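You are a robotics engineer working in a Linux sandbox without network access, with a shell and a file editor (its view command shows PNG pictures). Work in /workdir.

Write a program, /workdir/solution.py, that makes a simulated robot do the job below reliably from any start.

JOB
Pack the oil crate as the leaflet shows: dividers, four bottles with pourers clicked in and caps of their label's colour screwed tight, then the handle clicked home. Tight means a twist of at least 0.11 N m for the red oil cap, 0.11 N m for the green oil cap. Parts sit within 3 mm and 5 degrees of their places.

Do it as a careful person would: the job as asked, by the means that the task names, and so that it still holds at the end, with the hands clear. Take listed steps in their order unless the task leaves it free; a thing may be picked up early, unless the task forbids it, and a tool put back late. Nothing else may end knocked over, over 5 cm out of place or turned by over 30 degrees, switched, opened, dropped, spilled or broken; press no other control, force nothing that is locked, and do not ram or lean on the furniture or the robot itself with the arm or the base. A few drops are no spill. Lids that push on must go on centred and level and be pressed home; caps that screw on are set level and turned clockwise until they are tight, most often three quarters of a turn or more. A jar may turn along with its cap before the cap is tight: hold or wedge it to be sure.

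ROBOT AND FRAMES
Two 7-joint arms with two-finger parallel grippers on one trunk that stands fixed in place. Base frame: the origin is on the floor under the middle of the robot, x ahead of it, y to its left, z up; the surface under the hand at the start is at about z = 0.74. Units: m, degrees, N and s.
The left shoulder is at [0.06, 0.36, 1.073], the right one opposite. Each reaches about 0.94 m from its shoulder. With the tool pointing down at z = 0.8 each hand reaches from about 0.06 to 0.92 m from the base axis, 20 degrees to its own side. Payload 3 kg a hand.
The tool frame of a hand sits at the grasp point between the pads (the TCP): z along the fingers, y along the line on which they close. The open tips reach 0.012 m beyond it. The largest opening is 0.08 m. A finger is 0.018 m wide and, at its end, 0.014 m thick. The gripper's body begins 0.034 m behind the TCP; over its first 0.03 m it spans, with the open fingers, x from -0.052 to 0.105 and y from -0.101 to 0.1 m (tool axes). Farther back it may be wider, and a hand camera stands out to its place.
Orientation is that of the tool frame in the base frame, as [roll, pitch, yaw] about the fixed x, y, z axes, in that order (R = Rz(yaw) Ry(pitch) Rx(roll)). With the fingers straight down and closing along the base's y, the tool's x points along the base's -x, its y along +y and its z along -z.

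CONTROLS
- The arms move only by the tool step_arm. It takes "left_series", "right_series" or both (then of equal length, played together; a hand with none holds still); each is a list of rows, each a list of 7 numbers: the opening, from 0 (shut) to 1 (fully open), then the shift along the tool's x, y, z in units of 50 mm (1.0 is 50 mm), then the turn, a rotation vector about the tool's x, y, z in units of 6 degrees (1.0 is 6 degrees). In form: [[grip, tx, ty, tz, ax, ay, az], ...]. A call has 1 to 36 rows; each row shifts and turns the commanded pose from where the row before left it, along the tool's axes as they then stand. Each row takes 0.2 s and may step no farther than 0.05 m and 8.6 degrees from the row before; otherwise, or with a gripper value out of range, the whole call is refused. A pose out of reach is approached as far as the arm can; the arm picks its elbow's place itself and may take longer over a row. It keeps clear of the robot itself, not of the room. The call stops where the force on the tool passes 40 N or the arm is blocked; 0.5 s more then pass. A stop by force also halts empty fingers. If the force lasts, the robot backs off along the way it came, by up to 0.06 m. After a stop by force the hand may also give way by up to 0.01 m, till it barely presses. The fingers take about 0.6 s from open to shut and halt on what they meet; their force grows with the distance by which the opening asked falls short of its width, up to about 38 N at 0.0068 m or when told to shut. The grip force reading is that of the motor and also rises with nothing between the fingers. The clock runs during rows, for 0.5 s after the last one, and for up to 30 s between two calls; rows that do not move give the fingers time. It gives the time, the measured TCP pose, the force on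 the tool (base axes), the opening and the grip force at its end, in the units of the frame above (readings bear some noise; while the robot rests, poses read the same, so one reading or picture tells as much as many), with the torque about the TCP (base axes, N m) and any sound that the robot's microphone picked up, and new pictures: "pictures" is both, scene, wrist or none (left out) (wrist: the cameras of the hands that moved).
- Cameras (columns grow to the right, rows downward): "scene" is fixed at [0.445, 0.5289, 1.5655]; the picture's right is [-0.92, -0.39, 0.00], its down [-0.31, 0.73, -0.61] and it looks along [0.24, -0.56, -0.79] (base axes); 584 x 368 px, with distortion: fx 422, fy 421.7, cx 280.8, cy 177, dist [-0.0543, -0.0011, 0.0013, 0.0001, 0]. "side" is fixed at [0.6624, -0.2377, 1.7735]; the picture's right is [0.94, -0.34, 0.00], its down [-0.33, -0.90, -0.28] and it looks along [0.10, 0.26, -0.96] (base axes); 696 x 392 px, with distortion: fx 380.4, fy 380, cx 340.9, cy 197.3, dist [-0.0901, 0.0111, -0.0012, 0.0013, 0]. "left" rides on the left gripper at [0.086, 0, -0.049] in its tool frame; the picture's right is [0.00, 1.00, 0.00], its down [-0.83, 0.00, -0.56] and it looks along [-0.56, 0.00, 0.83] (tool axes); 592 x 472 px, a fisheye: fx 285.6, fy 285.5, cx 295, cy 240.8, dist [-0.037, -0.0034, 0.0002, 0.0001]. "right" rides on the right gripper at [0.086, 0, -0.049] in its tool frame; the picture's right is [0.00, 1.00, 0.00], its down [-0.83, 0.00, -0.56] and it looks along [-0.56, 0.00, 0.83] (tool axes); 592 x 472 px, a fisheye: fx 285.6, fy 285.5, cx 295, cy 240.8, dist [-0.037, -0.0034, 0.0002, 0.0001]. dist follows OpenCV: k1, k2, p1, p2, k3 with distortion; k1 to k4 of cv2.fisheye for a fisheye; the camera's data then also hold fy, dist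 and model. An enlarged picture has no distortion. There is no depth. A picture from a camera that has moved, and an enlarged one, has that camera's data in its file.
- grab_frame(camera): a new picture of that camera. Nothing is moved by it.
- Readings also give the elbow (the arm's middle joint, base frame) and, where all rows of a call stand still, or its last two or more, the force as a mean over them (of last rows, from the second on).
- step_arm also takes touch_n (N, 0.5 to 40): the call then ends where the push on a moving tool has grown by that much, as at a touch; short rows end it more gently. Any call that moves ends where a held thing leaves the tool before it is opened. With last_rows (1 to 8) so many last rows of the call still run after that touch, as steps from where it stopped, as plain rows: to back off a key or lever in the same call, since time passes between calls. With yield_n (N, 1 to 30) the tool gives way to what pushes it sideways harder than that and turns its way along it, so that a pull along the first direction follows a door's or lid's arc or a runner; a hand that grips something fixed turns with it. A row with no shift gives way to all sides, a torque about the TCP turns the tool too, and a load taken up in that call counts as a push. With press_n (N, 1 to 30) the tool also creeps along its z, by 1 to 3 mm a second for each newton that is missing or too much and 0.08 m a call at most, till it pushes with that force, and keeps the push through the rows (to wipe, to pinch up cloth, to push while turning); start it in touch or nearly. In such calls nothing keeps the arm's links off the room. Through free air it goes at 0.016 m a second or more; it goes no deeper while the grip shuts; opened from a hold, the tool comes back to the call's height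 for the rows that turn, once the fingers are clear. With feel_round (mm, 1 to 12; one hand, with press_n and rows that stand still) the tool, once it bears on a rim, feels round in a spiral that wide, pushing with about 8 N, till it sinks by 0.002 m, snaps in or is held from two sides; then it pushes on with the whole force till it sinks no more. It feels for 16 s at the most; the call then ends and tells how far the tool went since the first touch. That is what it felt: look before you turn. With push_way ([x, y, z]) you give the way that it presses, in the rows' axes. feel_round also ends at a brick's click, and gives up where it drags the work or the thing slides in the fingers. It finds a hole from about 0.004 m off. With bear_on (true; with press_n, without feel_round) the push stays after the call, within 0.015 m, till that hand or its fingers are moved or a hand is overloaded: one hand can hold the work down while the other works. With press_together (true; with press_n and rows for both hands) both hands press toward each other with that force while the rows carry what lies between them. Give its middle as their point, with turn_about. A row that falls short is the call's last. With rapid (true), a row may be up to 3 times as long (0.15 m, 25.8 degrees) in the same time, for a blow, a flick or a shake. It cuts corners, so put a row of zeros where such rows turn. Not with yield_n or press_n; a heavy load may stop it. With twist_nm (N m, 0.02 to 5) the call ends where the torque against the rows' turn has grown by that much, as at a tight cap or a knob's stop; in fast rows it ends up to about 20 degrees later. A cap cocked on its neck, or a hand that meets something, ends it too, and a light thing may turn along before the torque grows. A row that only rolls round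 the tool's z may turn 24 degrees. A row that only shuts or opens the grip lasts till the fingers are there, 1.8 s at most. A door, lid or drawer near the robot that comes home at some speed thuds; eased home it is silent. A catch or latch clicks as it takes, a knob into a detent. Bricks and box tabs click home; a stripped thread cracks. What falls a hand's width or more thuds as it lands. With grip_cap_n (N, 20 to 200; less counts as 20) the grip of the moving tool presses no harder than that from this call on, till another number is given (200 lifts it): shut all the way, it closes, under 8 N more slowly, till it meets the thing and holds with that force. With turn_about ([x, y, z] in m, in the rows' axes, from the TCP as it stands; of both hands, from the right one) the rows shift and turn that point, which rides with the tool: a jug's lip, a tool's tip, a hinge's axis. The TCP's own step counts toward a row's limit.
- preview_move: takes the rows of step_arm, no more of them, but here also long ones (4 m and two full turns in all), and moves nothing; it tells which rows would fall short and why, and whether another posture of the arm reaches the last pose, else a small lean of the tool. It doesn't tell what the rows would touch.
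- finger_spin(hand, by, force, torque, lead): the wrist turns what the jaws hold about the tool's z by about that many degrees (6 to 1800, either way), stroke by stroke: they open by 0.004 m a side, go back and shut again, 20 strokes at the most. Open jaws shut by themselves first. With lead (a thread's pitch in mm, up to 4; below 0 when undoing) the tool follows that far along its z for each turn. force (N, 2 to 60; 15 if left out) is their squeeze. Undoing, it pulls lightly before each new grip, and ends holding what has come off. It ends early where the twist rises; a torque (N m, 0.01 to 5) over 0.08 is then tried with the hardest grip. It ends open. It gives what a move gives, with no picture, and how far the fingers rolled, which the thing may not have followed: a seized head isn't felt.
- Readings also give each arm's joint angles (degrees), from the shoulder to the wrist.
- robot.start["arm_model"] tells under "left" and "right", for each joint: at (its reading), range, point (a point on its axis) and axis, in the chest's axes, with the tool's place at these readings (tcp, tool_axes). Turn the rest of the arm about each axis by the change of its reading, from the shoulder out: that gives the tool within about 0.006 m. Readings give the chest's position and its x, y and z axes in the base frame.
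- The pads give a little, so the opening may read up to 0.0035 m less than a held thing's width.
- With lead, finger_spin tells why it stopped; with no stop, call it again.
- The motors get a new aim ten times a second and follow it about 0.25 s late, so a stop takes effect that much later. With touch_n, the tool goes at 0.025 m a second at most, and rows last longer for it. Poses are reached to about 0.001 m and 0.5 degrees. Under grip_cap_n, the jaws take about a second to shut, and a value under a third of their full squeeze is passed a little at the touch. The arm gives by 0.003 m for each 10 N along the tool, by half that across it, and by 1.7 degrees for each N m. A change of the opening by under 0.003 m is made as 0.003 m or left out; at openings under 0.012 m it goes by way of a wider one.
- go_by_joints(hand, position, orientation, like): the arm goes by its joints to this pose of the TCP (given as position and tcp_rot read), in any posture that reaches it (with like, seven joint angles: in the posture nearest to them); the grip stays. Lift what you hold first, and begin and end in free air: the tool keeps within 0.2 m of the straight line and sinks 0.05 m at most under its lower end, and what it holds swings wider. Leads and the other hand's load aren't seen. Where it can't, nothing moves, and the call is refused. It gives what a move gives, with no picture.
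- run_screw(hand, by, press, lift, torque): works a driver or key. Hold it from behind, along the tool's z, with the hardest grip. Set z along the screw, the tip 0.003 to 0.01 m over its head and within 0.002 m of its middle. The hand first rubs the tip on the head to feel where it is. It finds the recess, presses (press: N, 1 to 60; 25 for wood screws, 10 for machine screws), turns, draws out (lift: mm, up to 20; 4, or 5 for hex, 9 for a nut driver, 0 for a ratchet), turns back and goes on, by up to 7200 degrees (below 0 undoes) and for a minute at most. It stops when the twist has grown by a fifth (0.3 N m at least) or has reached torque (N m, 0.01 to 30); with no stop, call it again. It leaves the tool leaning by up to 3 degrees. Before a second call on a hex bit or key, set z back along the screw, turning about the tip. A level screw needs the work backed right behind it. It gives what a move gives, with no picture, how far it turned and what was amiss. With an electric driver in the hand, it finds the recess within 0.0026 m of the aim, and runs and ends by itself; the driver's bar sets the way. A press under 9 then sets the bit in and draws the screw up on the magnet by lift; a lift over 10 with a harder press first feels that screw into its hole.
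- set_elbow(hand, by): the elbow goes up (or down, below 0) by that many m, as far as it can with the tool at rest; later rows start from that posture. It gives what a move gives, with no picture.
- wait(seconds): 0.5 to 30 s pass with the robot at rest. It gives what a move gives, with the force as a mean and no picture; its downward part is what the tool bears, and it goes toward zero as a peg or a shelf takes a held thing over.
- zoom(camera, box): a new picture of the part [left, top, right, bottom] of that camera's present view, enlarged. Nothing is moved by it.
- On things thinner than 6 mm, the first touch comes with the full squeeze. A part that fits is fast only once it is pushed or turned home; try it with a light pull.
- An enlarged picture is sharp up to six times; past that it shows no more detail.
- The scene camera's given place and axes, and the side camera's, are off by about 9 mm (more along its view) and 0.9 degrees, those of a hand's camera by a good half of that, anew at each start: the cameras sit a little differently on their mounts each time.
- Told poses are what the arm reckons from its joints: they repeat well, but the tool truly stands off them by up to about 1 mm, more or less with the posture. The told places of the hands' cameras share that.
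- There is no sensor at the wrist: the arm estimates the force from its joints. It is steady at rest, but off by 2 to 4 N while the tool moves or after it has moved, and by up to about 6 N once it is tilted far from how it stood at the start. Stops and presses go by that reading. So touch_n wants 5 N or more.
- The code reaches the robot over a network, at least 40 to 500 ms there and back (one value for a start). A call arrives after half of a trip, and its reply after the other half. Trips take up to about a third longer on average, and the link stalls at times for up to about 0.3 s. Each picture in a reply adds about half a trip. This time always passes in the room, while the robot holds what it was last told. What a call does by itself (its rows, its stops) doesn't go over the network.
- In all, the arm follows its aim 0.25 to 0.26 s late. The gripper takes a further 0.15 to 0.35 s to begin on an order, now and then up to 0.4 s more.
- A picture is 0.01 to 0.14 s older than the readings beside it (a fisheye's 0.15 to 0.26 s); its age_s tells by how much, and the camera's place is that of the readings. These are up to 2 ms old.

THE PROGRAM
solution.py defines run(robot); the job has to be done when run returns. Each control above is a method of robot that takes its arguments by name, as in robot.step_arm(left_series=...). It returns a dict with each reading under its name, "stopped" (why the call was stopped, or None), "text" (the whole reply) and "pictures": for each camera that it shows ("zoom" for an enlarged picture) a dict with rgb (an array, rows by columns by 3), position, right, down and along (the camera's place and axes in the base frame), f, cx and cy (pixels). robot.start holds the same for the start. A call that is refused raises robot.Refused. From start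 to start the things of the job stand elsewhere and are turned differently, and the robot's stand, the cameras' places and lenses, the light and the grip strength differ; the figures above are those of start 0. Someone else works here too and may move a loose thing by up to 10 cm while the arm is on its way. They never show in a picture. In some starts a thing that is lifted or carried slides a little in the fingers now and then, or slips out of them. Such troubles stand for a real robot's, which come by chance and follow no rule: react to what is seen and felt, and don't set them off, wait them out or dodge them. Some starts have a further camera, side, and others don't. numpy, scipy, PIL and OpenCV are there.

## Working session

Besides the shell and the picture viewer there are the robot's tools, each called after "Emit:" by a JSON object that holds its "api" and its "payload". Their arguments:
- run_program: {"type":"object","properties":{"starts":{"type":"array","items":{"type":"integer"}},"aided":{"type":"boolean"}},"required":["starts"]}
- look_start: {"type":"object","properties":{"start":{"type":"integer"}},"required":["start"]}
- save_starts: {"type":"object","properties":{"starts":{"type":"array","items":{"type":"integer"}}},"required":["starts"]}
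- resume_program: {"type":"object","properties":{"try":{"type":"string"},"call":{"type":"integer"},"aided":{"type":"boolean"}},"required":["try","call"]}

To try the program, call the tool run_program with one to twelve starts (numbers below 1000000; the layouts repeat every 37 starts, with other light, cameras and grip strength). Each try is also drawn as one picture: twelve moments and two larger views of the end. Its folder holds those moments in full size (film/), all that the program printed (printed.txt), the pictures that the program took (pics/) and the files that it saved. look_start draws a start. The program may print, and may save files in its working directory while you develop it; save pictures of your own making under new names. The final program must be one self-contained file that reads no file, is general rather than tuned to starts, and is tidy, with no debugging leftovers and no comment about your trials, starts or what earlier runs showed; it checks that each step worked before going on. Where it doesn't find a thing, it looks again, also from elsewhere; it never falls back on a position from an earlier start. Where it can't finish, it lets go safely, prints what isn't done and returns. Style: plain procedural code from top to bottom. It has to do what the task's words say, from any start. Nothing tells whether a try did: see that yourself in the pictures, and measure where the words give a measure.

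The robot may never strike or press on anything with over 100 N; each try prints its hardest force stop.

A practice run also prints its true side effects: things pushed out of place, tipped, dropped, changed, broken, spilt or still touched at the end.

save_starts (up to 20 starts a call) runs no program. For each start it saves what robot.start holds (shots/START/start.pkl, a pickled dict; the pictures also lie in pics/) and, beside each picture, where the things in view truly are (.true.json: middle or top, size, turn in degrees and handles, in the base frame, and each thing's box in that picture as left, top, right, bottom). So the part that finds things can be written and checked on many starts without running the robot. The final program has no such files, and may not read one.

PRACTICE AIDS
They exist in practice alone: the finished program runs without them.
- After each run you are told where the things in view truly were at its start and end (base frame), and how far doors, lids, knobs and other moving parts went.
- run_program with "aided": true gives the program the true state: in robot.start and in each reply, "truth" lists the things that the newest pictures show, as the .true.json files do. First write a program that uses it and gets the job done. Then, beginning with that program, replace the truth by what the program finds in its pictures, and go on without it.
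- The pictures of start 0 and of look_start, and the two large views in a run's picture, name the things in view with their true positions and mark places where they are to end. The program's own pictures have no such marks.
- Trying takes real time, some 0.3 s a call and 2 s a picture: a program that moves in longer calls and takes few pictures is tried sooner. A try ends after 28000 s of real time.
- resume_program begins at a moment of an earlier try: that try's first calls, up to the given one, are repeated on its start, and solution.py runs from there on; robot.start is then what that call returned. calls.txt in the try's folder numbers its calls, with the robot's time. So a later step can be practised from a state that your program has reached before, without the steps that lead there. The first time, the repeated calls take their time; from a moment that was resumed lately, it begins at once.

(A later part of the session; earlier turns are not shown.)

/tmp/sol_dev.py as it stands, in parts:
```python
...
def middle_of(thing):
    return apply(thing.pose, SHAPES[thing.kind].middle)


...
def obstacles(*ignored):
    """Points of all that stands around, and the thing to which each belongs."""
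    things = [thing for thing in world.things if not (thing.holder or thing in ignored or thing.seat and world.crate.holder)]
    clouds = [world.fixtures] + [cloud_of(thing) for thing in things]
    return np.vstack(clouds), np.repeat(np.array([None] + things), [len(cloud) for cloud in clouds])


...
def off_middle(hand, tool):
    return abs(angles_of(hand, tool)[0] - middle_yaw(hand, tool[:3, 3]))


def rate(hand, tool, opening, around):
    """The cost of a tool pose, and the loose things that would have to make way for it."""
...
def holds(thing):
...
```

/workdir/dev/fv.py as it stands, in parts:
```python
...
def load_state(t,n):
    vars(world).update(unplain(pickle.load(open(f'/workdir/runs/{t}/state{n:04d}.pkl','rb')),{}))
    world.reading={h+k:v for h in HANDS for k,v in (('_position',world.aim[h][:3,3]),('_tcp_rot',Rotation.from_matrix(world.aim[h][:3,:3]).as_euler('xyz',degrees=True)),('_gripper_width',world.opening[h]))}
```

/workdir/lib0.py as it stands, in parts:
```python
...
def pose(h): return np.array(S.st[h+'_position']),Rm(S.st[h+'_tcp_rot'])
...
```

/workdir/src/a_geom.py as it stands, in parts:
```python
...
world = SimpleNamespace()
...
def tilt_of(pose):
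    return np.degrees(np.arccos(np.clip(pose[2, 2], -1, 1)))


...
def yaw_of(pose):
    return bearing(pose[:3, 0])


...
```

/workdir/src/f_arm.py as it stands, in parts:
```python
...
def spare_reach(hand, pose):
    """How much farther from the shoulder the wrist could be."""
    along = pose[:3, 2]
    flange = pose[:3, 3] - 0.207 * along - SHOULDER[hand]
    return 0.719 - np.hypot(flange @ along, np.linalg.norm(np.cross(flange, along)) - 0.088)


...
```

Emit:
{"api": "run_program", "payload": {"starts": [62,63,64,65,66,67,68,69,70,71,72,73], "aided": true}}

```text
start 62: the program ran to its end; ended at 1176 s after 514 calls; force stops 0; side effects: none; picture: runs/046_start62/film.png
truly, at the start (base frame, m): oil gift crate middle [0.732, -0.048, 0.773], turned -155.0 degrees; slotted divider middle [0.745, 0.185, 0.773], turned -90.0 degrees; slotted divider middle [0.79, 0.185, 0.773], turned -90.0 degrees; sesame oil bottle middle [0.681, 0.257, 0.809], turned 145.0 degrees; sesame oil bottle middle [0.673, -0.375, 0.809], turned 83.0 degrees; perilla oil bottle middle [0.687, 0.166, 0.809], turned 41.0 degrees; perilla oil bottle middle [0.674, -0.262, 0.809], turned 121.0 degrees; oil pourer middle [0.523, 0.017, 0.75], turned -125.0 degrees; red oil cap middle [0.556, 0.159, 0.76], turned -125.0 degrees; oil pourer middle [0.574, -0.337, 0.756], turned -141.0 degrees; red oil cap middle [0.594, -0.26, 0.76], turned 103.0 degrees; oil pourer middle [0.503, 0.112, 0.751], turned 40.0 degrees; green oil cap middle [0.637, 0.332, 0.755], turned -126.0 degrees; oil pourer middle [0.572, -0.103, 0.751], turned 57.0 degrees; green oil cap middle [0.525, -0.356, 0.76], turned 153.0 degrees; crate handle middle [0.764, -0.367, 0.825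], turned -98.0 degrees
truly, at the end (base frame, m): oil gift crate middle [0.685, -0.046, 0.773], turned -145.0 degrees; slotted divider middle [0.685, -0.045, 0.776], turned -55.0 degrees; sesame oil bottle middle [0.691, -0.008, 0.812], turned -145.0 degrees; sesame oil bottle middle [0.648, -0.039, 0.812], turned -145.0 degrees; perilla oil bottle middle [0.679, -0.083, 0.812], turned 38.0 degrees; perilla oil bottle middle [0.722, -0.053, 0.812], turned -145.0 degrees; red oil cap middle [0.691, -0.008, 0.879], turned -135.0 degrees; red oil cap middle [0.648, -0.039, 0.879], turned 108.0 degrees; green oil cap middle [0.722, -0.053, 0.879], turned -127.0 degrees; green oil cap middle [0.679, -0.083, 0.879], turned 164.0 degrees; crate handle middle [0.685, -0.046, 0.856], turned -144.0 degrees; handle tray middle [0.66, -0.352, 0.752], turned -98.0 degrees
Trouble: the green cap won't go in.
The crate is packed.
VERDICT 17 []

start 63: the program ran to its end; ended at 1028 s after 425 calls; force stops 0; side effects: none; picture: runs/046_start63/film.png
truly, at the start (base frame, m): oil gift crate middle [0.699, -0.125, 0.773], turned -44.0 degrees; slotted divider middle [0.803, 0.136, 0.773], turned -90.0 degrees; slotted divider middle [0.848, 0.136, 0.773], turned -90.0 degrees; sesame oil bottle middle [0.728, 0.186, 0.809], turned -90.0 degrees; sesame oil bottle middle [0.712, -0.439, 0.809], turned -92.0 degrees; perilla oil bottle middle [0.73, 0.071, 0.809], turned 10.0 degrees; perilla oil bottle middle [0.737, -0.31, 0.809], turned -154.0 degrees; oil pourer middle [0.619, 0.151, 0.756], turned -75.0 degrees; red oil cap middle [0.6, 0.054, 0.76], turned 159.0 degrees; oil pourer middle [0.695, -0.381, 0.756], turned 159.0 degrees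; red oil cap middle [0.616, -0.301, 0.76], turned -92.0 degrees; oil pourer middle [0.551, 0.14, 0.751], turned -72.0 degrees; green oil cap middle [0.625, 0.238, 0.76], turned 146.0 degrees; oil pourer middle [0.644, -0.359, 0.756], turned -92.0 degrees; green oil cap middle [0.594, -0.453, 0.76], turned -113.0 degrees; crate handle middle [0.823, -0.393, 0.825], turned -92.0 degrees
truly, at the end (base frame, m): oil gift crate middle [0.629, -0.096, 0.773], turned -43.0 degrees; slotted divider middle [0.629, -0.096, 0.776], turned -43.0 degrees; slotted divider middle [0.629, -0.096, 0.776], turned -133.0 degrees; sesame oil bottle middle [0.591, -0.097, 0.812], turned -43.0 degrees; sesame oil bottle middle [0.63, -0.134, 0.812], turned -43.0 degrees; perilla oil bottle middle [0.666, -0.095, 0.812], turned -43.0 degrees; perilla oil bottle middle [0.628, -0.058, 0.812], turned -41.0 degrees; red oil cap middle [0.63, -0.134, 0.879], turned 176.0 degrees; red oil cap middle [0.591, -0.097, 0.879], turned -115.0 degrees; green oil cap middle [0.628, -0.058, 0.879], turned 138.0 degrees; green oil cap middle [0.666, -0.095, 0.879], turned -96.0 degrees; crate handle middle [0.629, -0.096, 0.856], turned -43.0 degrees; handle tray middle [0.718, -0.39, 0.752], turned -92.0 degrees
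The crate is packed.
VERDICT 16 []

start 64: the program ran to its end; ended at 949 s after 336 calls; force stops 0; side effects: none; picture: runs/046_start64/film.png
truly, at the start (base frame, m): oil gift crate middle [0.666, -0.093, 0.773], turned -179.0 degrees; slotted divider middle [0.695, 0.185, 0.773], turned -90.0 degrees; slotted divider middle [0.74, 0.185, 0.773], turned -90.0 degrees; sesame oil bottle middle [0.644, 0.264, 0.809], turned -151.0 degrees; sesame oil bottle middle [0.633, -0.385, 0.809], turned 72.0 degrees; perilla oil bottle middle [0.641, 0.095, 0.809], turned -132.0 degrees; perilla oil bottle middle [0.618, -0.259, 0.809], turned -124.0 degrees; oil pourer middle [0.637, 0.348, 0.75], turned -1.0 degrees; red oil cap middle [0.498, 0.149, 0.76], turned -138.0 degrees; oil pourer middle [0.51, -0.353, 0.756], turned -3.0 degrees; red oil cap middle [0.514, -0.099, 0.755], turned -106.0 degrees; oil pourer middle [0.547, 0.095, 0.756], turned -116.0 degrees; green oil cap middle [0.576, 0.244, 0.76], turned 175.0 degrees; oil pourer middle [0.553, -0.286, 0.756], turned 115.0 degrees; green oil cap middle [0.49, -0.443, 0.76], turned 115.0 degrees; crate handle middle [0.726, -0.358, 0.825], turned -95.0 degrees
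truly, at the end (base frame, m): oil gift crate middle [0.647, -0.074, 0.773], turned -180.0 degrees; slotted divider middle [0.647, -0.074, 0.776], turned -90.0 degrees; sesame oil bottle middle [0.674, -0.048, 0.812], turned -179.0 degrees; sesame oil bottle middle [0.621, -0.047, 0.812], turned -180.0 degrees; perilla oil bottle middle [0.62, -0.101, 0.812], turned 180.0 degrees; perilla oil bottle middle [0.673, -0.1, 0.812], turned 180.0 degrees; oil pourer middle [0.622, 0.043, 0.751], turned -115.0 degrees; red oil cap middle [0.498, 0.149, 0.76], turned -138.0 degrees; oil pourer middle [0.62, -0.101, 0.879], turned 41.0 degrees; red oil cap middle [0.514, -0.099, 0.755], turned -106.0 degrees; oil pourer middle [0.621, -0.047, 0.879], turned -115.0 degrees; green oil cap middle [0.576, 0.244, 0.76], turned 175.0 degrees; oil pourer middle [0.673, -0.1, 0.879], turned 110.0 degrees; green oil cap middle [0.49, -0.443, 0.76], turned 115.0 degrees; crate handle middle [0.726, -0.358, 0.825], turned -95.0 degrees; handle tray middle [0.621, -0.348, 0.752], turned -95.0 degrees
Trouble: the pourer isn't where it was.
Trouble: the pourer slipped out of the left hand.
Trouble: no way is found to stand up the pourer.
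Trouble: no way is found to stand up the pourer.
Trouble: no way is found to stand up the pourer.
Trouble: no way is found to stand up the pourer.
Trouble: no way is found to stand up the pourer.
Trouble: no way is found to stand up the pourer.
Trouble: no way is found to stand up the pourer.
Trouble: no way is found to stand up the pourer.
Not done: pourer, green cap, red cap, green cap, red cap, handle.
VERDICT 16 6

start 65: the program ran to its end; ended at 1092 s after 459 calls; force stops 0; side effects: none; picture: runs/046_start65/film.png
truly, at the start (base frame, m): oil gift crate middle [0.783, -0.089, 0.773], turned 87.0 degrees; slotted divider middle [0.845, 0.185, 0.773], turned -90.0 degrees; slotted divider middle [0.89, 0.185, 0.773], turned -90.0 degrees; sesame oil bottle middle [0.766, 0.218, 0.809], turned -9.0 degrees; sesame oil bottle middle [0.8, -0.379, 0.809], turned -171.0 degrees; perilla oil bottle middle [0.766, 0.09, 0.809], turned -85.0 degrees; perilla oil bottle middle [0.744, -0.261, 0.809], turned -12.0 degrees; oil pourer middle [0.639, 0.25, 0.756], turned -68.0 degrees; red oil cap middle [0.693, 0.076, 0.76], turned 97.0 degrees; oil pourer middle [0.685, -0.269, 0.756], turned -170.0 degrees; red oil cap middle [0.672, -0.113, 0.755], turned -169.0 degrees; oil pourer middle [0.701, 0.143, 0.756], turned -6.0 degrees; green oil cap middle [0.698, 0.263, 0.76], turned -69.0 degrees; oil pourer middle [0.668, -0.175, 0.751], turned 154.0 degrees; green oil cap middle [0.701, -0.436, 0.76], turned -3.0 degrees; crate handle middle [0.882, -0.355, 0.825], turned -92.0 degrees
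truly, at the end (base frame, m): oil gift crate middle [0.672, -0.037, 0.773], turned 73.0 degrees; slotted divider middle [0.672, -0.036, 0.776], turned -107.0 degrees; slotted divider middle [0.672, -0.037, 0.776], turned -17.0 degrees; sesame oil bottle middle [0.655, -0.004, 0.812], turned -107.0 degrees; sesame oil bottle middle [0.639, -0.055, 0.812], turned -104.0 degrees; perilla oil bottle middle [0.689, -0.071, 0.812], turned -107.0 degrees; perilla oil bottle middle [0.705, -0.02, 0.812], turned 73.0 degrees; red oil cap middle [0.639, -0.055, 0.879], turned -169.0 degrees; red oil cap middle [0.655, -0.004, 0.879], turned -93.0 degrees; green oil cap middle [0.705, -0.02, 0.879], turned -47.0 degrees; green oil cap middle [0.689, -0.071, 0.879], turned -63.0 degrees; crate handle middle [0.672, -0.037, 0.856], turned -107.0 degrees
Trouble: no way is found to pack a divider.
Trouble: no way is found to pack a divider.
The crate is packed.
VERDICT 16 []

start 66: the program ran to its end; ended at 359 s after 90 calls; force stops 0; side effects: none; picture: runs/046_start66/film.png
truly, at the start (base frame, m): oil gift crate middle [0.793, -0.095, 0.773], turned -92.0 degrees; slotted divider middle [0.845, 0.135, 0.773], turned -90.0 degrees; slotted divider middle [0.89, 0.135, 0.773], turned -90.0 degrees; sesame oil bottle middle [0.754, 0.172, 0.809], turned -12.0 degrees; sesame oil bottle middle [0.794, -0.42, 0.809], turned -79.0 degrees; perilla oil bottle middle [0.757, 0.057, 0.809], turned 39.0 degrees; perilla oil bottle middle [0.799, -0.306, 0.809], turned -179.0 degrees; oil pourer middle [0.791, 0.282, 0.751], turned 132.0 degrees; red oil cap middle [0.603, 0.075, 0.755], turned 65.0 degrees; oil pourer middle [0.695, -0.416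, 0.756], turned -78.0 degrees; red oil cap middle [0.66, -0.183, 0.755], turned 41.0 degrees; oil pourer middle [0.637, 0.139, 0.756], turned 99.0 degrees; green oil cap middle [0.604, 0.272, 0.755], turned -124.0 degrees; oil pourer middle [0.668, -0.32, 0.756], turned -171.0 degrees; green oil cap middle [0.64, -0.375, 0.76], turned 166.0 degrees; crate handle middle [0.87, -0.359, 0.825], turned -91.0 degrees
truly, at the end (base frame, m): oil gift crate middle [0.643, -0.075, 0.773], turned -93.0 degrees; slotted divider middle [0.845, 0.135, 0.773], turned -90.0 degrees; slotted divider middle [0.89, 0.135, 0.773], turned -90.0 degrees; sesame oil bottle middle [0.754, 0.172, 0.809], turned -12.0 degrees; sesame oil bottle middle [0.794, -0.42, 0.809], turned -79.0 degrees; perilla oil bottle middle [0.757, 0.057, 0.809], turned 39.0 degrees; perilla oil bottle middle [0.799, -0.306, 0.809], turned -179.0 degrees; oil pourer middle [0.791, 0.282, 0.751], turned 132.0 degrees; red oil cap middle [0.603, 0.075, 0.755], turned 65.0 degrees; oil pourer middle [0.695, -0.416, 0.756], turned -78.0 degrees; red oil cap middle [0.66, -0.183, 0.755], turned 41.0 degrees; oil pourer middle [0.637, 0.139, 0.756], turned 99.0 degrees; green oil cap middle [0.604, 0.272, 0.755], turned -124.0 degrees; oil pourer middle [0.668, -0.32, 0.756], turned -171.0 degrees; green oil cap middle [0.64, -0.375, 0.76], turned 166.0 degrees; crate handle middle [0.87, -0.359, 0.825], turned -91.0 degrees
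Trouble: no way is found to pack a divider.
Trouble: no way is found to pack a divider.
Trouble: no way is found to pack a divider.
Trouble: no way is found to pack a divider.
Trouble: no way is found to pack a divider.
Trouble: no way is found to pack a divider.
Trouble: no way is found to pack a divider.
Trouble: no way is found to pack a divider.
Trouble: no way is found to pack a divider.
Trouble: no way is found to pack a divider.
Not done: divider, divider, green bottle, red bottle, green bottle, red bottle, pourer, pourer, pourer, pourer, green cap, red cap, green cap, red cap, handle.
VERDICT 16 15

start 67: the program ran to its end; ended at 832 s after 313 calls; force stops 0; side effects: none; picture: runs/046_start67/film.png
truly, at the start (base frame, m): oil gift crate middle [0.749, -0.041, 0.773], turned 123.0 degrees; slotted divider middle [0.849, 0.213, 0.773], turned -91.0 degrees; slotted divider middle [0.894, 0.212, 0.773], turned -91.0 degrees; sesame oil bottle middle [0.757, 0.309, 0.809], turned 20.0 degrees; sesame oil bottle middle [0.77, -0.325, 0.809], turned -90.0 degrees; perilla oil bottle middle [0.742, 0.221, 0.809], turned 10.0 degrees; perilla oil bottle middle [0.783, -0.241, 0.809], turned 27.0 degrees; oil pourer middle [0.606, 0.092, 0.751], turned 119.0 degrees; red oil cap middle [0.699, 0.148, 0.76], turned 18.0 degrees; oil pourer middle [0.677, -0.301, 0.756], turned -155.0 degrees; red oil cap middle [0.67, -0.19, 0.76], turned -90.0 degrees; oil pourer middle [0.673, 0.215, 0.756], turned -126.0 degrees; green oil cap middle [0.665, 0.283, 0.76], turned -48.0 degrees; oil pourer middle [0.666, -0.249, 0.756], turned 42.0 degrees; green oil cap middle [0.598, -0.384, 0.755], turned 177.0 degrees; crate handle middle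 [0.88, -0.275, 0.825], turned -90.0 degrees
truly, at the end (base frame, m): oil gift crate middle [0.691, -0.013, 0.773], turned 93.0 degrees; slotted divider middle [0.691, -0.014, 0.776], turned -87.0 degrees; slotted divider middle [0.691, -0.014, 0.776], turned 3.0 degrees; sesame oil bottle middle [0.664, 0.012, 0.812], turned 93.0 degrees; sesame oil bottle middle [0.667, -0.042, 0.812], turned -87.0 degrees; perilla oil bottle middle [0.719, -0.04, 0.812], turned -87.0 degrees; perilla oil bottle middle [0.717, 0.013, 0.812], turned 93.0 degrees; oil pourer middle [0.601, 0.015, 0.751], turned 120.0 degrees; red oil cap middle [0.662, 0.148, 0.76], turned 18.0 degrees; oil pourer middle [0.717, 0.013, 0.879], turned -157.0 degrees; red oil cap middle [0.67, -0.19, 0.76], turned -90.0 degrees; oil pourer middle [0.664, 0.012, 0.879], turned -142.0 degrees; green oil cap middle [0.627, 0.285, 0.76], turned -49.0 degrees; oil pourer middle [0.719, -0.04, 0.879], turned 60.0 degrees; green oil cap middle [0.598, -0.384, 0.755], turned 177.0 degrees; crate handle middle [0.88, -0.275, 0.825], turned -90.0 degrees
Trouble: the pourer isn't where it was.
Trouble: no way is found to pack a pourer.
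Trouble: no way is found to pack a pourer.
Trouble: no way is found to pack a pourer.
Trouble: no way is found to pack a pourer.
Trouble: no way is found to pack a pourer.
Trouble: no way is found to pack a pourer.
Trouble: no way is found to pack a pourer.
Trouble: no way is found to pack a pourer.
Trouble: no way is found to pack a pourer.
Not done: pourer, green cap, red cap, green cap, red cap, handle.
VERDICT 15 8

start 68: the program ran to its end; ended at 316 s after 91 calls; force stops 0; side effects: none; picture: runs/046_start68/film.png
truly, at the start (base frame, m): oil gift crate middle [0.804, -0.139, 0.773], turned -129.0 degrees; slotted divider middle [0.845, 0.135, 0.773], turned -90.0 degrees; slotted divider middle [0.89, 0.135, 0.773], turned -90.0 degrees; sesame oil bottle middle [0.81, 0.23, 0.809], turned -95.0 degrees; sesame oil bottle middle [0.77, -0.433, 0.809], turned 97.0 degrees; perilla oil bottle middle [0.79, 0.042, 0.809], turned -132.0 degrees; perilla oil bottle middle [0.759, -0.356, 0.809], turned -95.0 degrees; oil pourer middle [0.717, 0.2, 0.756], turned 49.0 degrees; red oil cap middle [0.641, 0.139, 0.76], turned -6.0 degrees; oil pourer middle [0.683, -0.428, 0.756], turned -95.0 degrees; red oil cap middle [0.668, -0.229, 0.755], turned 148.0 degrees; oil pourer middle [0.678, 0.055, 0.756], turned -37.0 degrees; green oil cap middle [0.648, 0.244, 0.76], turned 71.0 degrees; oil pourer middle [0.665, -0.361, 0.756], turned 141.0 degrees; green oil cap middle [0.703, -0.504, 0.76], turned 122.0 degrees; crate handle middle [0.865, -0.415, 0.825], turned -95.0 degrees
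truly, at the end (base frame, m): oil gift crate middle [0.644, -0.079, 0.773], turned -99.0 degrees; slotted divider middle [0.845, 0.135, 0.773], turned -90.0 degrees; slotted divider middle [0.89, 0.135, 0.773], turned -90.0 degrees; sesame oil bottle middle [0.81, 0.23, 0.809], turned -95.0 degrees; sesame oil bottle middle [0.77, -0.433, 0.809], turned 97.0 degrees; perilla oil bottle middle [0.79, 0.042, 0.809], turned -132.0 degrees; perilla oil bottle middle [0.759, -0.356, 0.809], turned -95.0 degrees; oil pourer middle [0.717, 0.2, 0.756], turned 49.0 degrees; red oil cap middle [0.641, 0.139, 0.76], turned -6.0 degrees; oil pourer middle [0.683, -0.428, 0.756], turned -95.0 degrees; red oil cap middle [0.668, -0.229, 0.755], turned 148.0 degrees; oil pourer middle [0.678, 0.055, 0.756], turned -37.0 degrees; green oil cap middle [0.648, 0.244, 0.76], turned 71.0 degrees; oil pourer middle [0.665, -0.361, 0.756], turned 141.0 degrees; green oil cap middle [0.703, -0.504, 0.76], turned 122.0 degrees; crate handle middle [0.865, -0.415, 0.825], turned -95.0 degrees
Trouble: no way is found to pack a divider.
Trouble: no way is found to pack a divider.
Trouble: no way is found to pack a divider.
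Trouble: no way is found to pack a divider.
Trouble: no way is found to pack a divider.
Trouble: no way is found to pack a divider.
Trouble: no way is found to pack a divider.
Trouble: no way is found to pack a divider.
Trouble: no way is found to pack a divider.
Trouble: no way is found to pack a divider.
Not done: divider, divider, green bottle, red bottle, green bottle, red bottle, pourer, pourer, pourer, pourer, green cap, red cap, green cap, red cap, handle.
VERDICT 16 15

start 69: the program ran to its end; ended at 982 s after 385 calls; force stops 0; side effects: none; picture: runs/046_start69/film.png
truly, at the start (base frame, m): oil gift crate middle [0.687, 0.012, 0.773], turned 173.0 degrees; slotted divider middle [0.695, 0.285, 0.773], turned -90.0 degrees; slotted divider middle [0.74, 0.285, 0.773], turned -90.0 degrees; sesame oil bottle middle [0.638, 0.33, 0.809], turned 178.0 degrees; sesame oil bottle middle [0.519, -0.031, 0.804], turned 43.0 degrees; perilla oil bottle middle [0.62, 0.235, 0.809], turned -90.0 degrees; perilla oil bottle middle [0.662, -0.168, 0.809], turned -13.0 degrees; oil pourer middle [0.588, 0.431, 0.751], turned -16.0 degrees; red oil cap middle [0.493, 0.285, 0.76], turned -149.0 degrees; oil pourer middle [0.523, -0.253, 0.756], turned -171.0 degrees; red oil cap middle [0.52, -0.14, 0.76], turned -90.0 degrees; oil pourer middle [0.565, 0.209, 0.756], turned 105.0 degrees; green oil cap middle [0.52, 0.37, 0.76], turned -90.0 degrees; oil pourer middle [0.563, -0.248, 0.756], turned -16.0 degrees; green oil cap middle [0.535, -0.329, 0.76], turned 136.0 degrees; crate handle middle [0.73, -0.225, 0.825], turned -90.0 degrees
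truly, at the end (base frame, m): oil gift crate middle [0.69, 0.005, 0.773], turned 175.0 degrees; slotted divider middle [0.69, 0.005, 0.776], turned -95.0 degrees; sesame oil bottle middle [0.714, -0.024, 0.812], turned 175.0 degrees; sesame oil bottle middle [0.662, -0.02, 0.812], turned -4.0 degrees; perilla oil bottle middle [0.666, 0.034, 0.812], turned 176.0 degrees; perilla oil bottle middle [0.719, 0.029, 0.812], turned -5.0 degrees; red oil cap middle [0.714, -0.024, 0.879], turned -97.0 degrees; red oil cap middle [0.662, -0.019, 0.879], turned -63.0 degrees; green oil cap middle [0.666, 0.034, 0.879], turned -96.0 degrees; green oil cap middle [0.719, 0.029, 0.879], turned 87.0 degrees; crate handle middle [0.69, 0.005, 0.856], turned 176.0 degrees; divider tray middle [0.625, 0.285, 0.748], turned -90.0 degrees; handle tray middle [0.625, -0.225, 0.752], turned -90.0 degrees
The crate is packed.
VERDICT 16 []

start 70: the program ran to its end; ended at 1208 s after 419 calls; force stops 0; side effects: none; picture: runs/046_start70/film.png
truly, at the start (base frame, m): oil gift crate middle [0.637, -0.005, 0.773], turned 89.0 degrees; slotted divider middle [0.698, 0.291, 0.773], turned -92.0 degrees; slotted divider middle [0.743, 0.289, 0.773], turned -92.0 degrees; sesame oil bottle middle [0.646, 0.344, 0.809], turned 145.0 degrees; sesame oil bottle middle [0.62, -0.275, 0.809], turned -90.0 degrees; perilla oil bottle middle [0.619, 0.206, 0.809], turned 157.0 degrees; perilla oil bottle middle [0.596, -0.164, 0.809], turned 35.0 degrees; oil pourer middle [0.49, 0.138, 0.751], turned -166.0 degrees; red oil cap middle [0.504, 0.198, 0.76], turned 159.0 degrees; oil pourer middle [0.565, -0.281, 0.756], turned -60.0 degrees; red oil cap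 middle [0.52, -0.14, 0.76], turned -90.0 degrees; oil pourer middle [0.498, 0.257, 0.756], turned -165.0 degrees; green oil cap middle [0.548, 0.403, 0.76], turned -105.0 degrees; oil pourer middle [0.538, -0.189, 0.756], turned 6.0 degrees; green oil cap middle [0.498, -0.372, 0.755], turned 146.0 degrees; crate handle middle [0.73, -0.225, 0.825], turned -90.0 degrees
truly, at the end (base frame, m): oil gift crate middle [0.642, 0.001, 0.773], turned 86.0 degrees; slotted divider middle [0.641, 0.001, 0.776], turned -94.0 degrees; slotted divider middle [0.642, 0.001, 0.776], turned -4.0 degrees; sesame oil bottle middle [0.613, -0.024, 0.812], turned 87.0 degrees; sesame oil bottle middle [0.618, 0.031, 0.812], turned -94.0 degrees; perilla oil bottle middle [0.666, -0.028, 0.812], turned 86.0 degrees; perilla oil bottle middle [0.67, 0.026, 0.812], turned 86.0 degrees; red oil cap middle [0.618, 0.031, 0.879], turned 153.0 degrees; red oil cap middle [0.613, -0.024, 0.879], turned -111.0 degrees; green oil cap middle [0.666, -0.028, 0.879], turned -156.0 degrees; green oil cap middle [0.67, 0.026, 0.879], turned -171.0 degrees; crate handle middle [0.642, 0.001, 0.856], turned -95.0 degrees; divider tray middle [0.628, 0.294, 0.748], turned -92.0 degrees; handle tray middle [0.625, -0.225, 0.752], turned -90.0 degrees
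Trouble: the pourer isn't where it was.
The crate is packed.
VERDICT 18 []

start 71: the program ran to its end; ended at 1882 s after 901 calls; force stops 0; side effects: none; picture: runs/046_start71/film.png
truly, at the start (base frame, m): oil gift crate middle [0.772, -0.06, 0.773], turned 128.0 degrees; slotted divider middle [0.797, 0.202, 0.773], turned -89.0 degrees; slotted divider middle [0.842, 0.203, 0.773], turned -89.0 degrees; sesame oil bottle middle [0.724, 0.277, 0.809], turned -133.0 degrees; sesame oil bottle middle [0.705, -0.366, 0.809], turned 152.0 degrees; perilla oil bottle middle [0.69, 0.158, 0.809], turned -83.0 degrees; perilla oil bottle middle [0.747, -0.272, 0.809], turned 29.0 degrees; oil pourer middle [0.664, 0.306, 0.756], turned -105.0 degrees; red oil cap middle [0.628, 0.127, 0.76], turned 126.0 degrees; oil pourer middle [0.627, -0.308, 0.756], turned -33.0 degrees; red oil cap middle [0.623, -0.146, 0.755], turned -62.0 degrees; oil pourer middle [0.553, 0.116, 0.751], turned 64.0 degrees; green oil cap middle [0.605, 0.261, 0.76], turned -6.0 degrees; oil pourer middle [0.672, -0.289, 0.756], turned 0.0 degrees; green oil cap middle [0.553, -0.386, 0.755], turned 89.0 degrees; crate handle middle [0.83, -0.325, 0.825], turned -90.0 degrees
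truly, at the end (base frame, m): oil gift crate middle [0.676, -0.031, 0.773], turned 127.0 degrees; slotted divider middle [0.677, -0.031, 0.776], turned -53.0 degrees; slotted divider middle [0.676, -0.031, 0.776], turned -143.0 degrees; sesame oil bottle middle [0.671, -0.069, 0.812], turned 130.0 degrees; sesame oil bottle middle [0.639, -0.027, 0.812], turned 127.0 degrees; perilla oil bottle middle [0.681, 0.005, 0.812], turned -53.0 degrees; perilla oil bottle middle [0.715, -0.037, 0.812], turned 127.0 degrees; red oil cap middle [0.671, -0.069, 0.879], turned 60.0 degrees; red oil cap middle [0.623, -0.146, 0.755], turned -62.0 degrees; oil pourer middle [0.639, -0.027, 0.879], turned 101.0 degrees; green oil cap middle [0.681, 0.005, 0.879], turned -15.0 degrees; oil pourer middle [0.715, -0.037, 0.879], turned 7.0 degrees; green oil cap middle [0.525, -0.268, 0.755], turned 120.0 degrees; crate handle middle [0.83, -0.325, 0.825], turned -90.0 degrees
Trouble: the green cap slipped out of the right hand.
Trouble: the green cap won't go in.
Trouble: the green cap won't go in.
Trouble: the green cap won't go in.
Trouble: the green cap won't go in.
Trouble: the green cap won't go in.
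Trouble: the green cap won't go in.
Trouble: the green cap won't go in.
Trouble: the green cap won't go in.
Trouble: the green cap won't go in.
Not done: green cap, red cap, handle.
VERDICT 16 ['red cap OUT', 'green cap OUT', 'handle OUT']

start 72: the program ran to its end; ended at 353 s after 93 calls; force stops 0; side effects: none; picture: runs/046_start72/film.png
truly, at the start (base frame, m): oil gift crate middle [0.781, -0.119, 0.773], turned 62.0 degrees; slotted divider middle [0.845, 0.135, 0.773], turned -90.0 degrees; slotted divider middle [0.89, 0.134, 0.773], turned -90.0 degrees; sesame oil bottle middle [0.756, 0.233, 0.809], turned 104.0 degrees; sesame oil bottle middle [0.743, -0.41, 0.809], turned 70.0 degrees; perilla oil bottle middle [0.757, 0.065, 0.809], turned 37.0 degrees; perilla oil bottle middle [0.751, -0.288, 0.809], turned 50.0 degrees; oil pourer middle [0.727, 0.15, 0.756], turned 9.0 degrees; red oil cap middle [0.663, 0.037, 0.76], turned -112.0 degrees; oil pourer middle [0.663, -0.413, 0.756], turned -27.0 degrees; red oil cap middle [0.66, -0.297, 0.76], turned 157.0 degrees; oil pourer middle [0.663, 0.115, 0.756], turned -96.0 degrees; green oil cap middle [0.67, 0.22, 0.76], turned -90.0 degrees; oil pourer middle [0.662, -0.205, 0.751], turned -39.0 degrees; green oil cap middle [0.711, -0.472, 0.76], turned -107.0 degrees; crate handle middle [0.88, -0.375, 0.825], turned -90.0 degrees
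truly, at the end (base frame, m): oil gift crate middle [0.642, -0.078, 0.773], turned 92.0 degrees; slotted divider middle [0.845, 0.135, 0.773], turned -90.0 degrees; slotted divider middle [0.89, 0.134, 0.773], turned -90.0 degrees; sesame oil bottle middle [0.756, 0.233, 0.809], turned 104.0 degrees; sesame oil bottle middle [0.743, -0.41, 0.809], turned 70.0 degrees; perilla oil bottle middle [0.757, 0.065, 0.809], turned 37.0 degrees; perilla oil bottle middle [0.751, -0.288, 0.809], turned 50.0 degrees; oil pourer middle [0.727, 0.15, 0.756], turned 9.0 degrees; red oil cap middle [0.663, 0.037, 0.76], turned -112.0 degrees; oil pourer middle [0.663, -0.413, 0.756], turned -27.0 degrees; red oil cap middle [0.66, -0.297, 0.76], turned 157.0 degrees; oil pourer middle [0.663, 0.115, 0.756], turned -96.0 degrees; green oil cap middle [0.67, 0.22, 0.76], turned -90.0 degrees; oil pourer middle [0.662, -0.205, 0.751], turned -39.0 degrees; green oil cap middle [0.711, -0.472, 0.76], turned -107.0 degrees; crate handle middle [0.88, -0.375, 0.825], turned -90.0 degrees
Trouble: no way is found to pack a divider.
Trouble: no way is found to pack a divider.
Trouble: no way is found to pack a divider.
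Trouble: no way is found to pack a divider.
Trouble: no way is found to pack a divider.
Trouble: no way is found to pack a divider.
Trouble: no way is found to pack a divider.
Trouble: no way is found to pack a divider.
Trouble: no way is found to pack a divider.
Trouble: no way is found to pack a divider.
Not done: divider, divider, green bottle, red bottle, green bottle, red bottle, pourer, pourer, pourer, pourer, green cap, red cap, green cap, red cap, handle.
VERDICT 16 15

start 73: the program ran to its end; ended at 1136 s after 421 calls; force stops 0; side effects: none; picture: runs/046_start73/film.png
truly, at the start (base frame, m): oil gift crate middle [0.784, -0.089, 0.773], turned 122.0 degrees; slotted divider middle [0.795, 0.185, 0.773], turned -90.0 degrees; slotted divider middle [0.84, 0.185, 0.773], turned -90.0 degrees; sesame oil bottle middle [0.727, 0.259, 0.809], turned -94.0 degrees; sesame oil bottle middle [0.739, -0.37, 0.809], turned -76.0 degrees; perilla oil bottle middle [0.69, 0.129, 0.809], turned -130.0 degrees; perilla oil bottle middle [0.731, -0.249, 0.809], turned -42.0 degrees; oil pourer middle [0.587, 0.228, 0.756], turned 113.0 degrees; red oil cap middle [0.633, 0.196, 0.76], turned 167.0 degrees; oil pourer middle [0.634, -0.381, 0.756], turned -86.0 degrees; red oil cap middle [0.619, -0.134, 0.755], turned 152.0 degrees; oil pourer middle [0.555, 0.173, 0.751], turned -35.0 degrees; green oil cap middle [0.688, 0.337, 0.755], turned 150.0 degrees; oil pourer middle [0.647, -0.285, 0.756], turned 165.0 degrees; green oil cap middle [0.569, -0.278, 0.76], turned 49.0 degrees; crate handle middle [0.811, -0.34, 0.825], turned -86.0 degrees
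truly, at the end (base frame, m): oil gift crate middle [0.68, -0.025, 0.773], turned 170.0 degrees; sesame oil bottle middle [0.649, -0.046, 0.812], turned 171.0 degrees; sesame oil bottle middle [0.701, -0.056, 0.812], turned -10.0 degrees; perilla oil bottle middle [0.659, 0.006, 0.812], turned 170.0 degrees; perilla oil bottle middle [0.71, -0.002, 0.812], turned -10.0 degrees; red oil cap middle [0.701, -0.056, 0.879], turned 170.0 degrees; red oil cap middle [0.649, -0.046, 0.879], turned 144.0 degrees; green oil cap middle [0.659, 0.006, 0.879], turned 167.0 degrees; green oil cap middle [0.71, -0.002, 0.879], turned -9.0 degrees; crate handle middle [0.68, -0.025, 0.856], turned 170.0 degrees; handle tray middle [0.706, -0.347, 0.752], turned -86.0 degrees
Trouble: the red cap isn't where it was.
The crate is packed.
VERDICT 16 []
```

```bash
cd /workdir && python tools/sm.py 046 700
```

```text
046_start62 1176s: 7 STOCK missing [] [('pourer', [0.522, 0.017, 0.751], 112)] | 10 INSPECT pourer [0.523, 0.017, 0.751] q 0.68 err [-0.3 0.3 0.7] yaw 0.0 tilt 112.0/112 | 23 INSPECT pourer [0.522, -0.002, 0.751] q 0.61 err [ 0.3 -0.2 0.4] yaw 0.0 tilt 64.0/64 | 36 INSPECT pourer [0.523, -0.004, 0.752] q 0.83 err [ 0.1 -0.2 0.5] yaw 0.0 tilt 0.0/0 | 296 grip green cap True q 0.55 n 104 wide 0.61 change [ 3.9 0. -0. ] [ 0.7 -2.6 -0. ] err [-1.2 -2.5 3.3] yaw 0.0 tilt 3. | 301 EASE green cap False h 19.4 wiggles [] | 306 EASE green cap False h 13.8 wiggles [] | 311 EASE green cap False h 19.6 wiggles [] | 316 EASE green cap False h 19.3 wiggles [] | 321 EASE green cap False h 19.2 wiggles [] | 326 EASE green cap
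046_start63 1028s: 53 Jr | VERDICT 16 [] out0
046_start64 947s: 7 STOCK missing [] [('pourer', [0.636, 0.348, 0.751], 112)] | 10 INSPECT pourer [0.637, 0.348, 0.751] q 0.71 err [0.4 0.3 0.7] yaw 0.0 tilt 112.0/112 | 24 INSPECT pourer [0.536, 0.387, 0.751] q 0.84 err [ 0.4 -0.2 0.4] yaw 0.0 tilt 64.0/63 | 38 INSPECT pourer [0.537, 0.388, 0.752] q 0.82 err [-0.2 -0.4 0.5] yaw 0.0 tilt 0.0/0 | 134 grip green bottle True q 0.34 n 330 wide 0.62 change [-0.1 0.1 7.6] [ 0.2 -0.8 0.1] err [-0.3 -0.8 0.8] yaw -0.1 til | 229 TRUTH pourer None off by [ 50. -33. -1.] tilt 0 | 230 TROUBLE the pourer isn't where it was | 245 'heard: thud', 'stopped in row 16 (left hand): the held thin | 245 TROUBLE the pourer slipped out of the left hand | 253 STOCK missing [] [('pour
046_start65 1091s: 32 TROUBLE no way is found to pack a divider | 39 TROUBLE no way is found to pack a divider | 43 Jl | 79 Jr | 396 HOME red cap False [ 0.6 -0.6 9.9] ([0.669, -0.038], 72.0) | VERDICT 16 [] out0
046_start66 357s: 18 TROUBLE no way is found to pack a divider | 25 TROUBLE no way is found to pack a divider | 29 Jl | 34 TROUBLE no way is found to pack a divider | 41 TROUBLE no way is found to pack a divider | 48 TROUBLE no way is found to pack a divider | 55 TROUBLE no way is found to pack a divider | 62 TROUBLE no way is found to pack a divider | 69 TROUBLE no way is found to pack a divider | 76 TROUBLE no way is found to pack a divider | 83 TROUBLE no way is found to pack a divider | VERDICT 16 [] out15
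046_start67 830s: 24 TRUTH pourer None off by [ -5. -76. -1.] tilt 0 | 25 TROUBLE the pourer isn't where it was | 34 Jr | 111 grip green bottle True q 0.73 n 346 change [ 0.6 -0.1 0.9] [-0.3 0. 3.7] err [0.1 1.1 0.8] yaw 0.0 tilt 0.3/0 | 167 grip green bottle True q 0.66 n 350 change [ 0.4 -0.1 4. ] [-0.5 -0.2 -0.5] err [-0.3 0.8 1.5] yaw 0.4 tilt 0.3/0 | 245 TROUBLE no way is found to pack a pourer | 252 TROUBLE no way is found to pack a pourer | 256 Jl | 261 TROUBLE no way is found to pack a pourer | 268 TROUBLE no way is found to pack a pourer | 275 TROUBLE no way is found to pack a pourer | 282 TROUBLE no way is found to pack a pourer | 291 TROUBLE no way is found to pack a pourer | 295 Jr | 300 TROUBLE n
046_start68 316s: 19 TROUBLE no way is found to pack a divider | 26 TROUBLE no way is found to pack a divider | 30 Jl | 35 TROUBLE no way is found to pack a divider | 42 TROUBLE no way is found to pack a divider | 49 TROUBLE no way is found to pack a divider | 56 TROUBLE no way is found to pack a divider | 63 TROUBLE no way is found to pack a divider | 70 TROUBLE no way is found to pack a divider | 77 TROUBLE no way is found to pack a divider | 84 TROUBLE no way is found to pack a divider | VERDICT 16 [] out15
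046_start69 981s: 7 STOCK missing [] [('pourer', [0.587, 0.434, 0.751], 112)] | 10 INSPECT pourer [0.587, 0.431, 0.752] q 0.80 err [-0.7 -0.3 0.5] yaw 0.0 tilt 0.0/0 | 65 grip red bottle True q 0.41 n 322 wide 0.65 change [-0.4 -0.1 6.5] [-0.5 0.7 -0.3] err [-0.5 0.8 -0.3] yaw 0.1 tilt 1 | VERDICT 16 [] out0
046_start70 1205s: 179 TRUTH pourer None off by [ 79. -16. -1.] tilt 0 | 180 TROUBLE the pourer isn't where it was | 190 Jr | 344 EASE green cap False h 12.3 wiggles [] | 352 EASE green cap False h 15.6 wiggles [] | VERDICT 18 [] out0
046_start71 1881s: 113 TRUTH green bottle right off by [ 0. 1. -12.] tilt 0 | 115 grip green bottle True q 0.30 n 320 wide 0.70 change [-0.5 0.1 10.3] [-0.5 0.1 -1.2] err [-0.3 -0.3 0.7] yaw 1.6 tilt | 121 EASE green bottle True h 0.7 wiggles ['0.9350>3.7'] | 222 EASE green cap False h 11.7 wiggles [] | 228 EASE green cap False h 11.9 wiggles [] | 233 EASE green cap False h 14.1 wiggles [] | 242 HOME green cap False [ 0.1 -0.4 9.7] ([0.673, -0.03], 128.0 | 317 'heard: thud', 'stopped in row 10 (right hand): the held thi | 317 TROUBLE the green cap slipped out of the right hand | 336 grip green cap True q 0.42 n 106 wide 0.50 change [-1.1 -0. 0.1] [0.4 3.8 0. ] err [0.7 0.8 0.4] yaw 0.0 tilt 3.8/180 | 338 EASE 
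046_start72 352s: 18 TROUBLE no way is found to pack a divider | 25 TROUBLE no way is found to pack a divider | 32 TROUBLE no way is found to pack a divider | 39 TROUBLE no way is found to pack a divider | 46 TROUBLE no way is found to pack a divider | 53 TROUBLE no way is found to pack a divider | 61 TROUBLE no way is found to pack a divider | 69 TROUBLE no way is found to pack a divider | 77 TROUBLE no way is found to pack a divider | 85 TROUBLE no way is found to pack a divider | 87 Jl | VERDICT 16 [] out15
046_start73 1134s: 232 TRUTH red cap None off by [ 39. -34. 0.] tilt 0 | 233 TROUBLE the red cap isn't where it was | 353 EASE red cap False h 15.2 wiggles [] | 358 EASE red cap False h 15.6 wiggles [] | 367 HOME red cap False [1.1 0.4 9.3] ([0.679, -0.029], 166.0) | VERDICT 16 [] out0
```

```bash
cd /workdir/dev && python - <<'E'
from fv import *
for t in ('046_start66','046_start68','046_start72','046_start65'):
    load_state(t,7)
    print(t,[(round(x[0,3],3),round(x[1,3],3)) for x in world.trays])
    for d in [x for x in world.things if x.kind=='divider']:
        print(middle_of(d),round(tilt_of(d.pose),1),round(yaw_of(d.pose)))
        for w in holds(d):
            pick=d.pose@w.hold@w.lean
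            print('   ',pick[:3,3],'cost %.1f'%w.cost,'spare %.4f'%spare_reach('left',pick),'twist %.0f'%off_middle('left',pick),rate('left',pick,.023,obstacles(d))[0]) if off_middle('left',pick)<100 else 0
E
```

```text
046_start66 [(np.float64(0.766), np.float64(-0.358)), (np.float64(0.774), np.float64(0.134))]
[0.89  0.134 0.773] 179.4 90
    [0.89  0.134 0.792] cost 0.0 spare -0.0546 twist 30 inf
    [0.89  0.118 0.792] cost 1.0 spare -0.0589 twist 29 inf
    [0.89  0.15  0.792] cost 1.0 spare -0.0505 twist 31 inf
    [0.89  0.106 0.792] cost 1.7 spare -0.0623 twist 28 inf
    [0.89  0.162 0.792] cost 1.7 spare -0.0477 twist 32 inf
[0.846 0.134 0.773] 1.6 90
    [0.845 0.134 0.792] cost 0.0 spare -0.0086 twist 29 inf
    [0.845 0.118 0.792] cost 1.0 spare -0.0132 twist 28 inf
    [0.845 0.15  0.792] cost 1.0 spare -0.0043 twist 30 inf
    [0.845 0.106 0.792] cost 1.7 spare -0.0168 twist 27 inf
    [0.845 0.162 0.792] cost 1.7 spare -0.0013 twist 31 inf
046_start68 [(np.float64(0.762), np.float64(-0.408)), (np.float64(0.776), np.float64(0.134))]
[0.891 0.135 0.773] 179.0 90
    [0.891 0.135 0.792] cost 0.0 spare -0.0540 twist 30 inf
    [0.891 0.119 0.792] cost 1.0 spare -0.0583 twist 29 inf
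    [0.891 0.151 0.792] cost 1.0 spare -0.0500 twist 31 inf
    [0.891 0.107 0.792] cost 1.7 spare -0.0617 twist 28 inf
    [0.891 0.163 0.792] cost 1.7 spare -0.0471 twist 32 inf
[0.846 0.135 0.773] 1.0 90
    [0.846 0.135 0.792] cost 0.0 spare -0.0111 twist 29 inf
    [0.846 0.119 0.792] cost 1.0 spare -0.0156 twist 28 inf
    [0.846 0.151 0.792] cost 1.0 spare -0.0069 twist 30 inf
    [0.846 0.107 0.792] cost 1.7 spare -0.0192 twist 27 inf
    [0.846 0.163 0.792] cost 1.7 spare -0.0039 twist 31 inf
046_start72 [(np.float64(0.776), np.float64(-0.374)), (np.float64(0.774), np.float64(0.136))]
[0.89  0.134 0.773] 179.1 90
    [0.89  0.134 0.792] cost 0.0 spare -0.0538 twist 30 inf
    [0.89  0.118 0.792] cost 1.0 spare -0.0581 twist 29 inf
    [0.89  0.15  0.792] cost 1.0 spare -0.0497 twist 31 inf
    [0.89  0.106 0.792] cost 1.7 spare -0.0615 twist 28 inf
    [0.89  0.162 0.792] cost 1.7 spare -0.0469 twist 32 inf
[0.845 0.135 0.773] 0.1 90
    [0.845 0.135 0.792] cost 0.0 spare -0.0133 twist 29 inf
    [0.845 0.119 0.792] cost 1.0 spare -0.0178 twist 28 inf
    [0.845 0.151 0.792] cost 1.0 spare -0.0092 twist 30 inf
    [0.845 0.107 0.792] cost 1.7 spare -0.0213 twist 27 inf
    [0.845 0.163 0.792] cost 1.7 spare -0.0062 twist 31 inf
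046_start65 [(np.float64(0.778), np.float64(-0.352)), (np.float64(0.774), np.float64(0.184))]
[0.89  0.185 0.773] 179.0 90
    [0.89  0.185 0.792] cost 0.0 spare -0.0416 twist 33 inf
    [0.89  0.169 0.792] cost 1.0 spare -0.0450 twist 32 inf
    [0.89  0.201 0.792] cost 1.0 spare -0.0384 twist 34 inf
    [0.89  0.157 0.792] cost 1.7 spare -0.0477 twist 31 inf
    [0.89  0.213 0.792] cost 1.7 spare -0.0363 twist 35 inf
[0.845 0.184 0.773] 0.7 90
    [0.845 0.184 0.792] cost 0.0 spare -0.0035 twist 33 inf
    [0.845 0.168 0.792] cost 1.0 spare -0.0070 twist 32 inf
    [0.845 0.2   0.792] cost 1.0 spare -0.0003 twist 34 inf
    [0.845 0.156 0.792] cost 1.7 spare -0.0099 twist 31 inf
    [0.845 0.212 0.792] cost 1.7 spare 0.0019 twist 35 inf
```

```bash
cd /workdir && for v in 4 5; do echo == $v; grep -n -A16 'family(thing) == "divider":' src_v$v/g_plan.py | head -60; done; grep -h "TAKE left divider" runs/035_start29/log.txt runs/035_start35/log.txt runs/035_start28/log.txt runs/036_start3/log.txt| cut -c1-200; diff <(sed -n '/^def draw_tray_closer/,/^def farther/p' src_v4/i_job.py) <(sed -n '/^def draw_tray_closer/,/^def farther/p' src/i_job.py)
```

```text
== 4
101:    if family(thing) == "divider":
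102-        top = frame((0, 0, 0.047)) if tilt_of(thing.pose) < 90 else frame((0, 0, 0.009), (180, 0, 0))
103-        ways = [way_to_hold(top @ tool_pose((along, 0, 0), yaw), width, 60 * abs(along) + 0.3 * abs(roll),
104-                            frame((0, 0, 0.041), (roll, 0, 0)) @ frame((0, 0, -0.041)))
105-                for along, yaw, roll in grid((0, -0.016, 0.016, -0.028, 0.028), (0, 180), span(14, 2))]
106-        return [way for way in ways if tilt_of(thing.pose @ way.hold @ way.lean) > 173]
107-    if family(thing) == "handle":
108-        return [way_to_hold(tool_pose((0, 0, 0.15), yaw, (roll, 0, 0)), width, 0.15 * abs(roll)) for yaw, roll in grid((0, 180), span(24, 3))]
109-    height = {"bottle": 0.121, "pourer": 0.0265, "cap": 0.027}[family(thing)]
110-    return [way_to_hold(tool_pose((0, 0, height + 0.00012 * abs(pitch)), yaw) @ frame(turn=(0, pitch, 0)), width, 0.6 * abs(pitch))
111-            for yaw, pitch in grid(range(0, 360, 15), span(14, 7))]
112-
113-
114-def pick_options(hand, thing):
115-    """The ways in which this hand can take the thing, cheapest first."""
116-    around, options = obstacles(thing), []
117-    for way in sorted(holds(thing), key=lambda way: way.cost):
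== 5
101:    if family(thing) == "divider":
102-        top = frame((0, 0, 0.047)) if tilt_of(thing.pose) < 90 else frame((0, 0, 0.009), (180, 0, 0))
103-        ways = [way_to_hold(top @ tool_pose((along, 0, 0), yaw), width, 60 * abs(along) + 0.3 * abs(roll),
104-                            frame((0, 0, 0.041), (roll, 0, 0)) @ frame((0, 0, -0.041)))
105-                for along, yaw, roll in grid((0, -0.016, 0.016, -0.028, 0.028), (0, 180), span(14, 2))]
106-        return [way for way in ways if tilt_of(thing.pose @ way.hold @ way.lean) > 173]
107-    if family(thing) == "handle":
108-        return [way_to_hold(tool_pose((0, 0, 0.15), yaw, (roll, 0, 0)), width, 0.15 * abs(roll)) for yaw, roll in grid((0, 180), span(24, 3))]
109-    height = {"bottle": 0.121, "pourer": 0.0265, "cap": 0.027}[family(thing)]
110-    return [way_to_hold(tool_pose((0, 0, height + 0.00012 * abs(pitch)), yaw) @ frame(turn=(0, pitch, 0)), width, 0.6 * abs(pitch))
111-            for yaw, pitch in grid(range(0, 360, 15), span(14, 7))]
112-
113-
114-def pick_options(hand, thing):
115-    """The ways in which this hand can take the thing, cheapest first."""
116-    around, options = obstacles(thing), []
117-    for way in sorted(holds(thing), key=lambda way: way.cost):
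65 129s TAKE left divider [0.841, 0.135, 0.792] yaw -90 lean 6 -> table [0.8, 0.135, 0.792] yaw -90 lean 0 cost 3.0
92 196s TAKE left divider [0.803, 0.134, 0.792] yaw -91 lean 0 -> seat [0.643, -0.075, 0.795] yaw -92 lean 0 cost 0.8
113 235s TAKE left divider [0.847, 0.162, 0.792] yaw -91 lean 5 -> seat [0.615, -0.074, 0.795] yaw -2 lean 0 cost 4.2
21 76s TAKE left divider [0.842, 0.185, 0.792] yaw -90 lean 4 -> table [0.807, 0.185, 0.792] yaw -90 lean 0 cost 2.1
72 217s TAKE left divider [0.807, 0.185, 0.792] yaw -90 lean 0 -> seat [0.663, -0.049, 0.795] yaw -93 lean 0 cost 0.9
89 256s TAKE left divider [0.852, 0.213, 0.792] yaw -89 lean 3 -> seat [0.635, -0.047, 0.795] yaw -3 lean 0 cost 3.6
23,24c23
<         clear_way(plan, swept)
<         return True
---
>         return clear_way(plan, swept)
```

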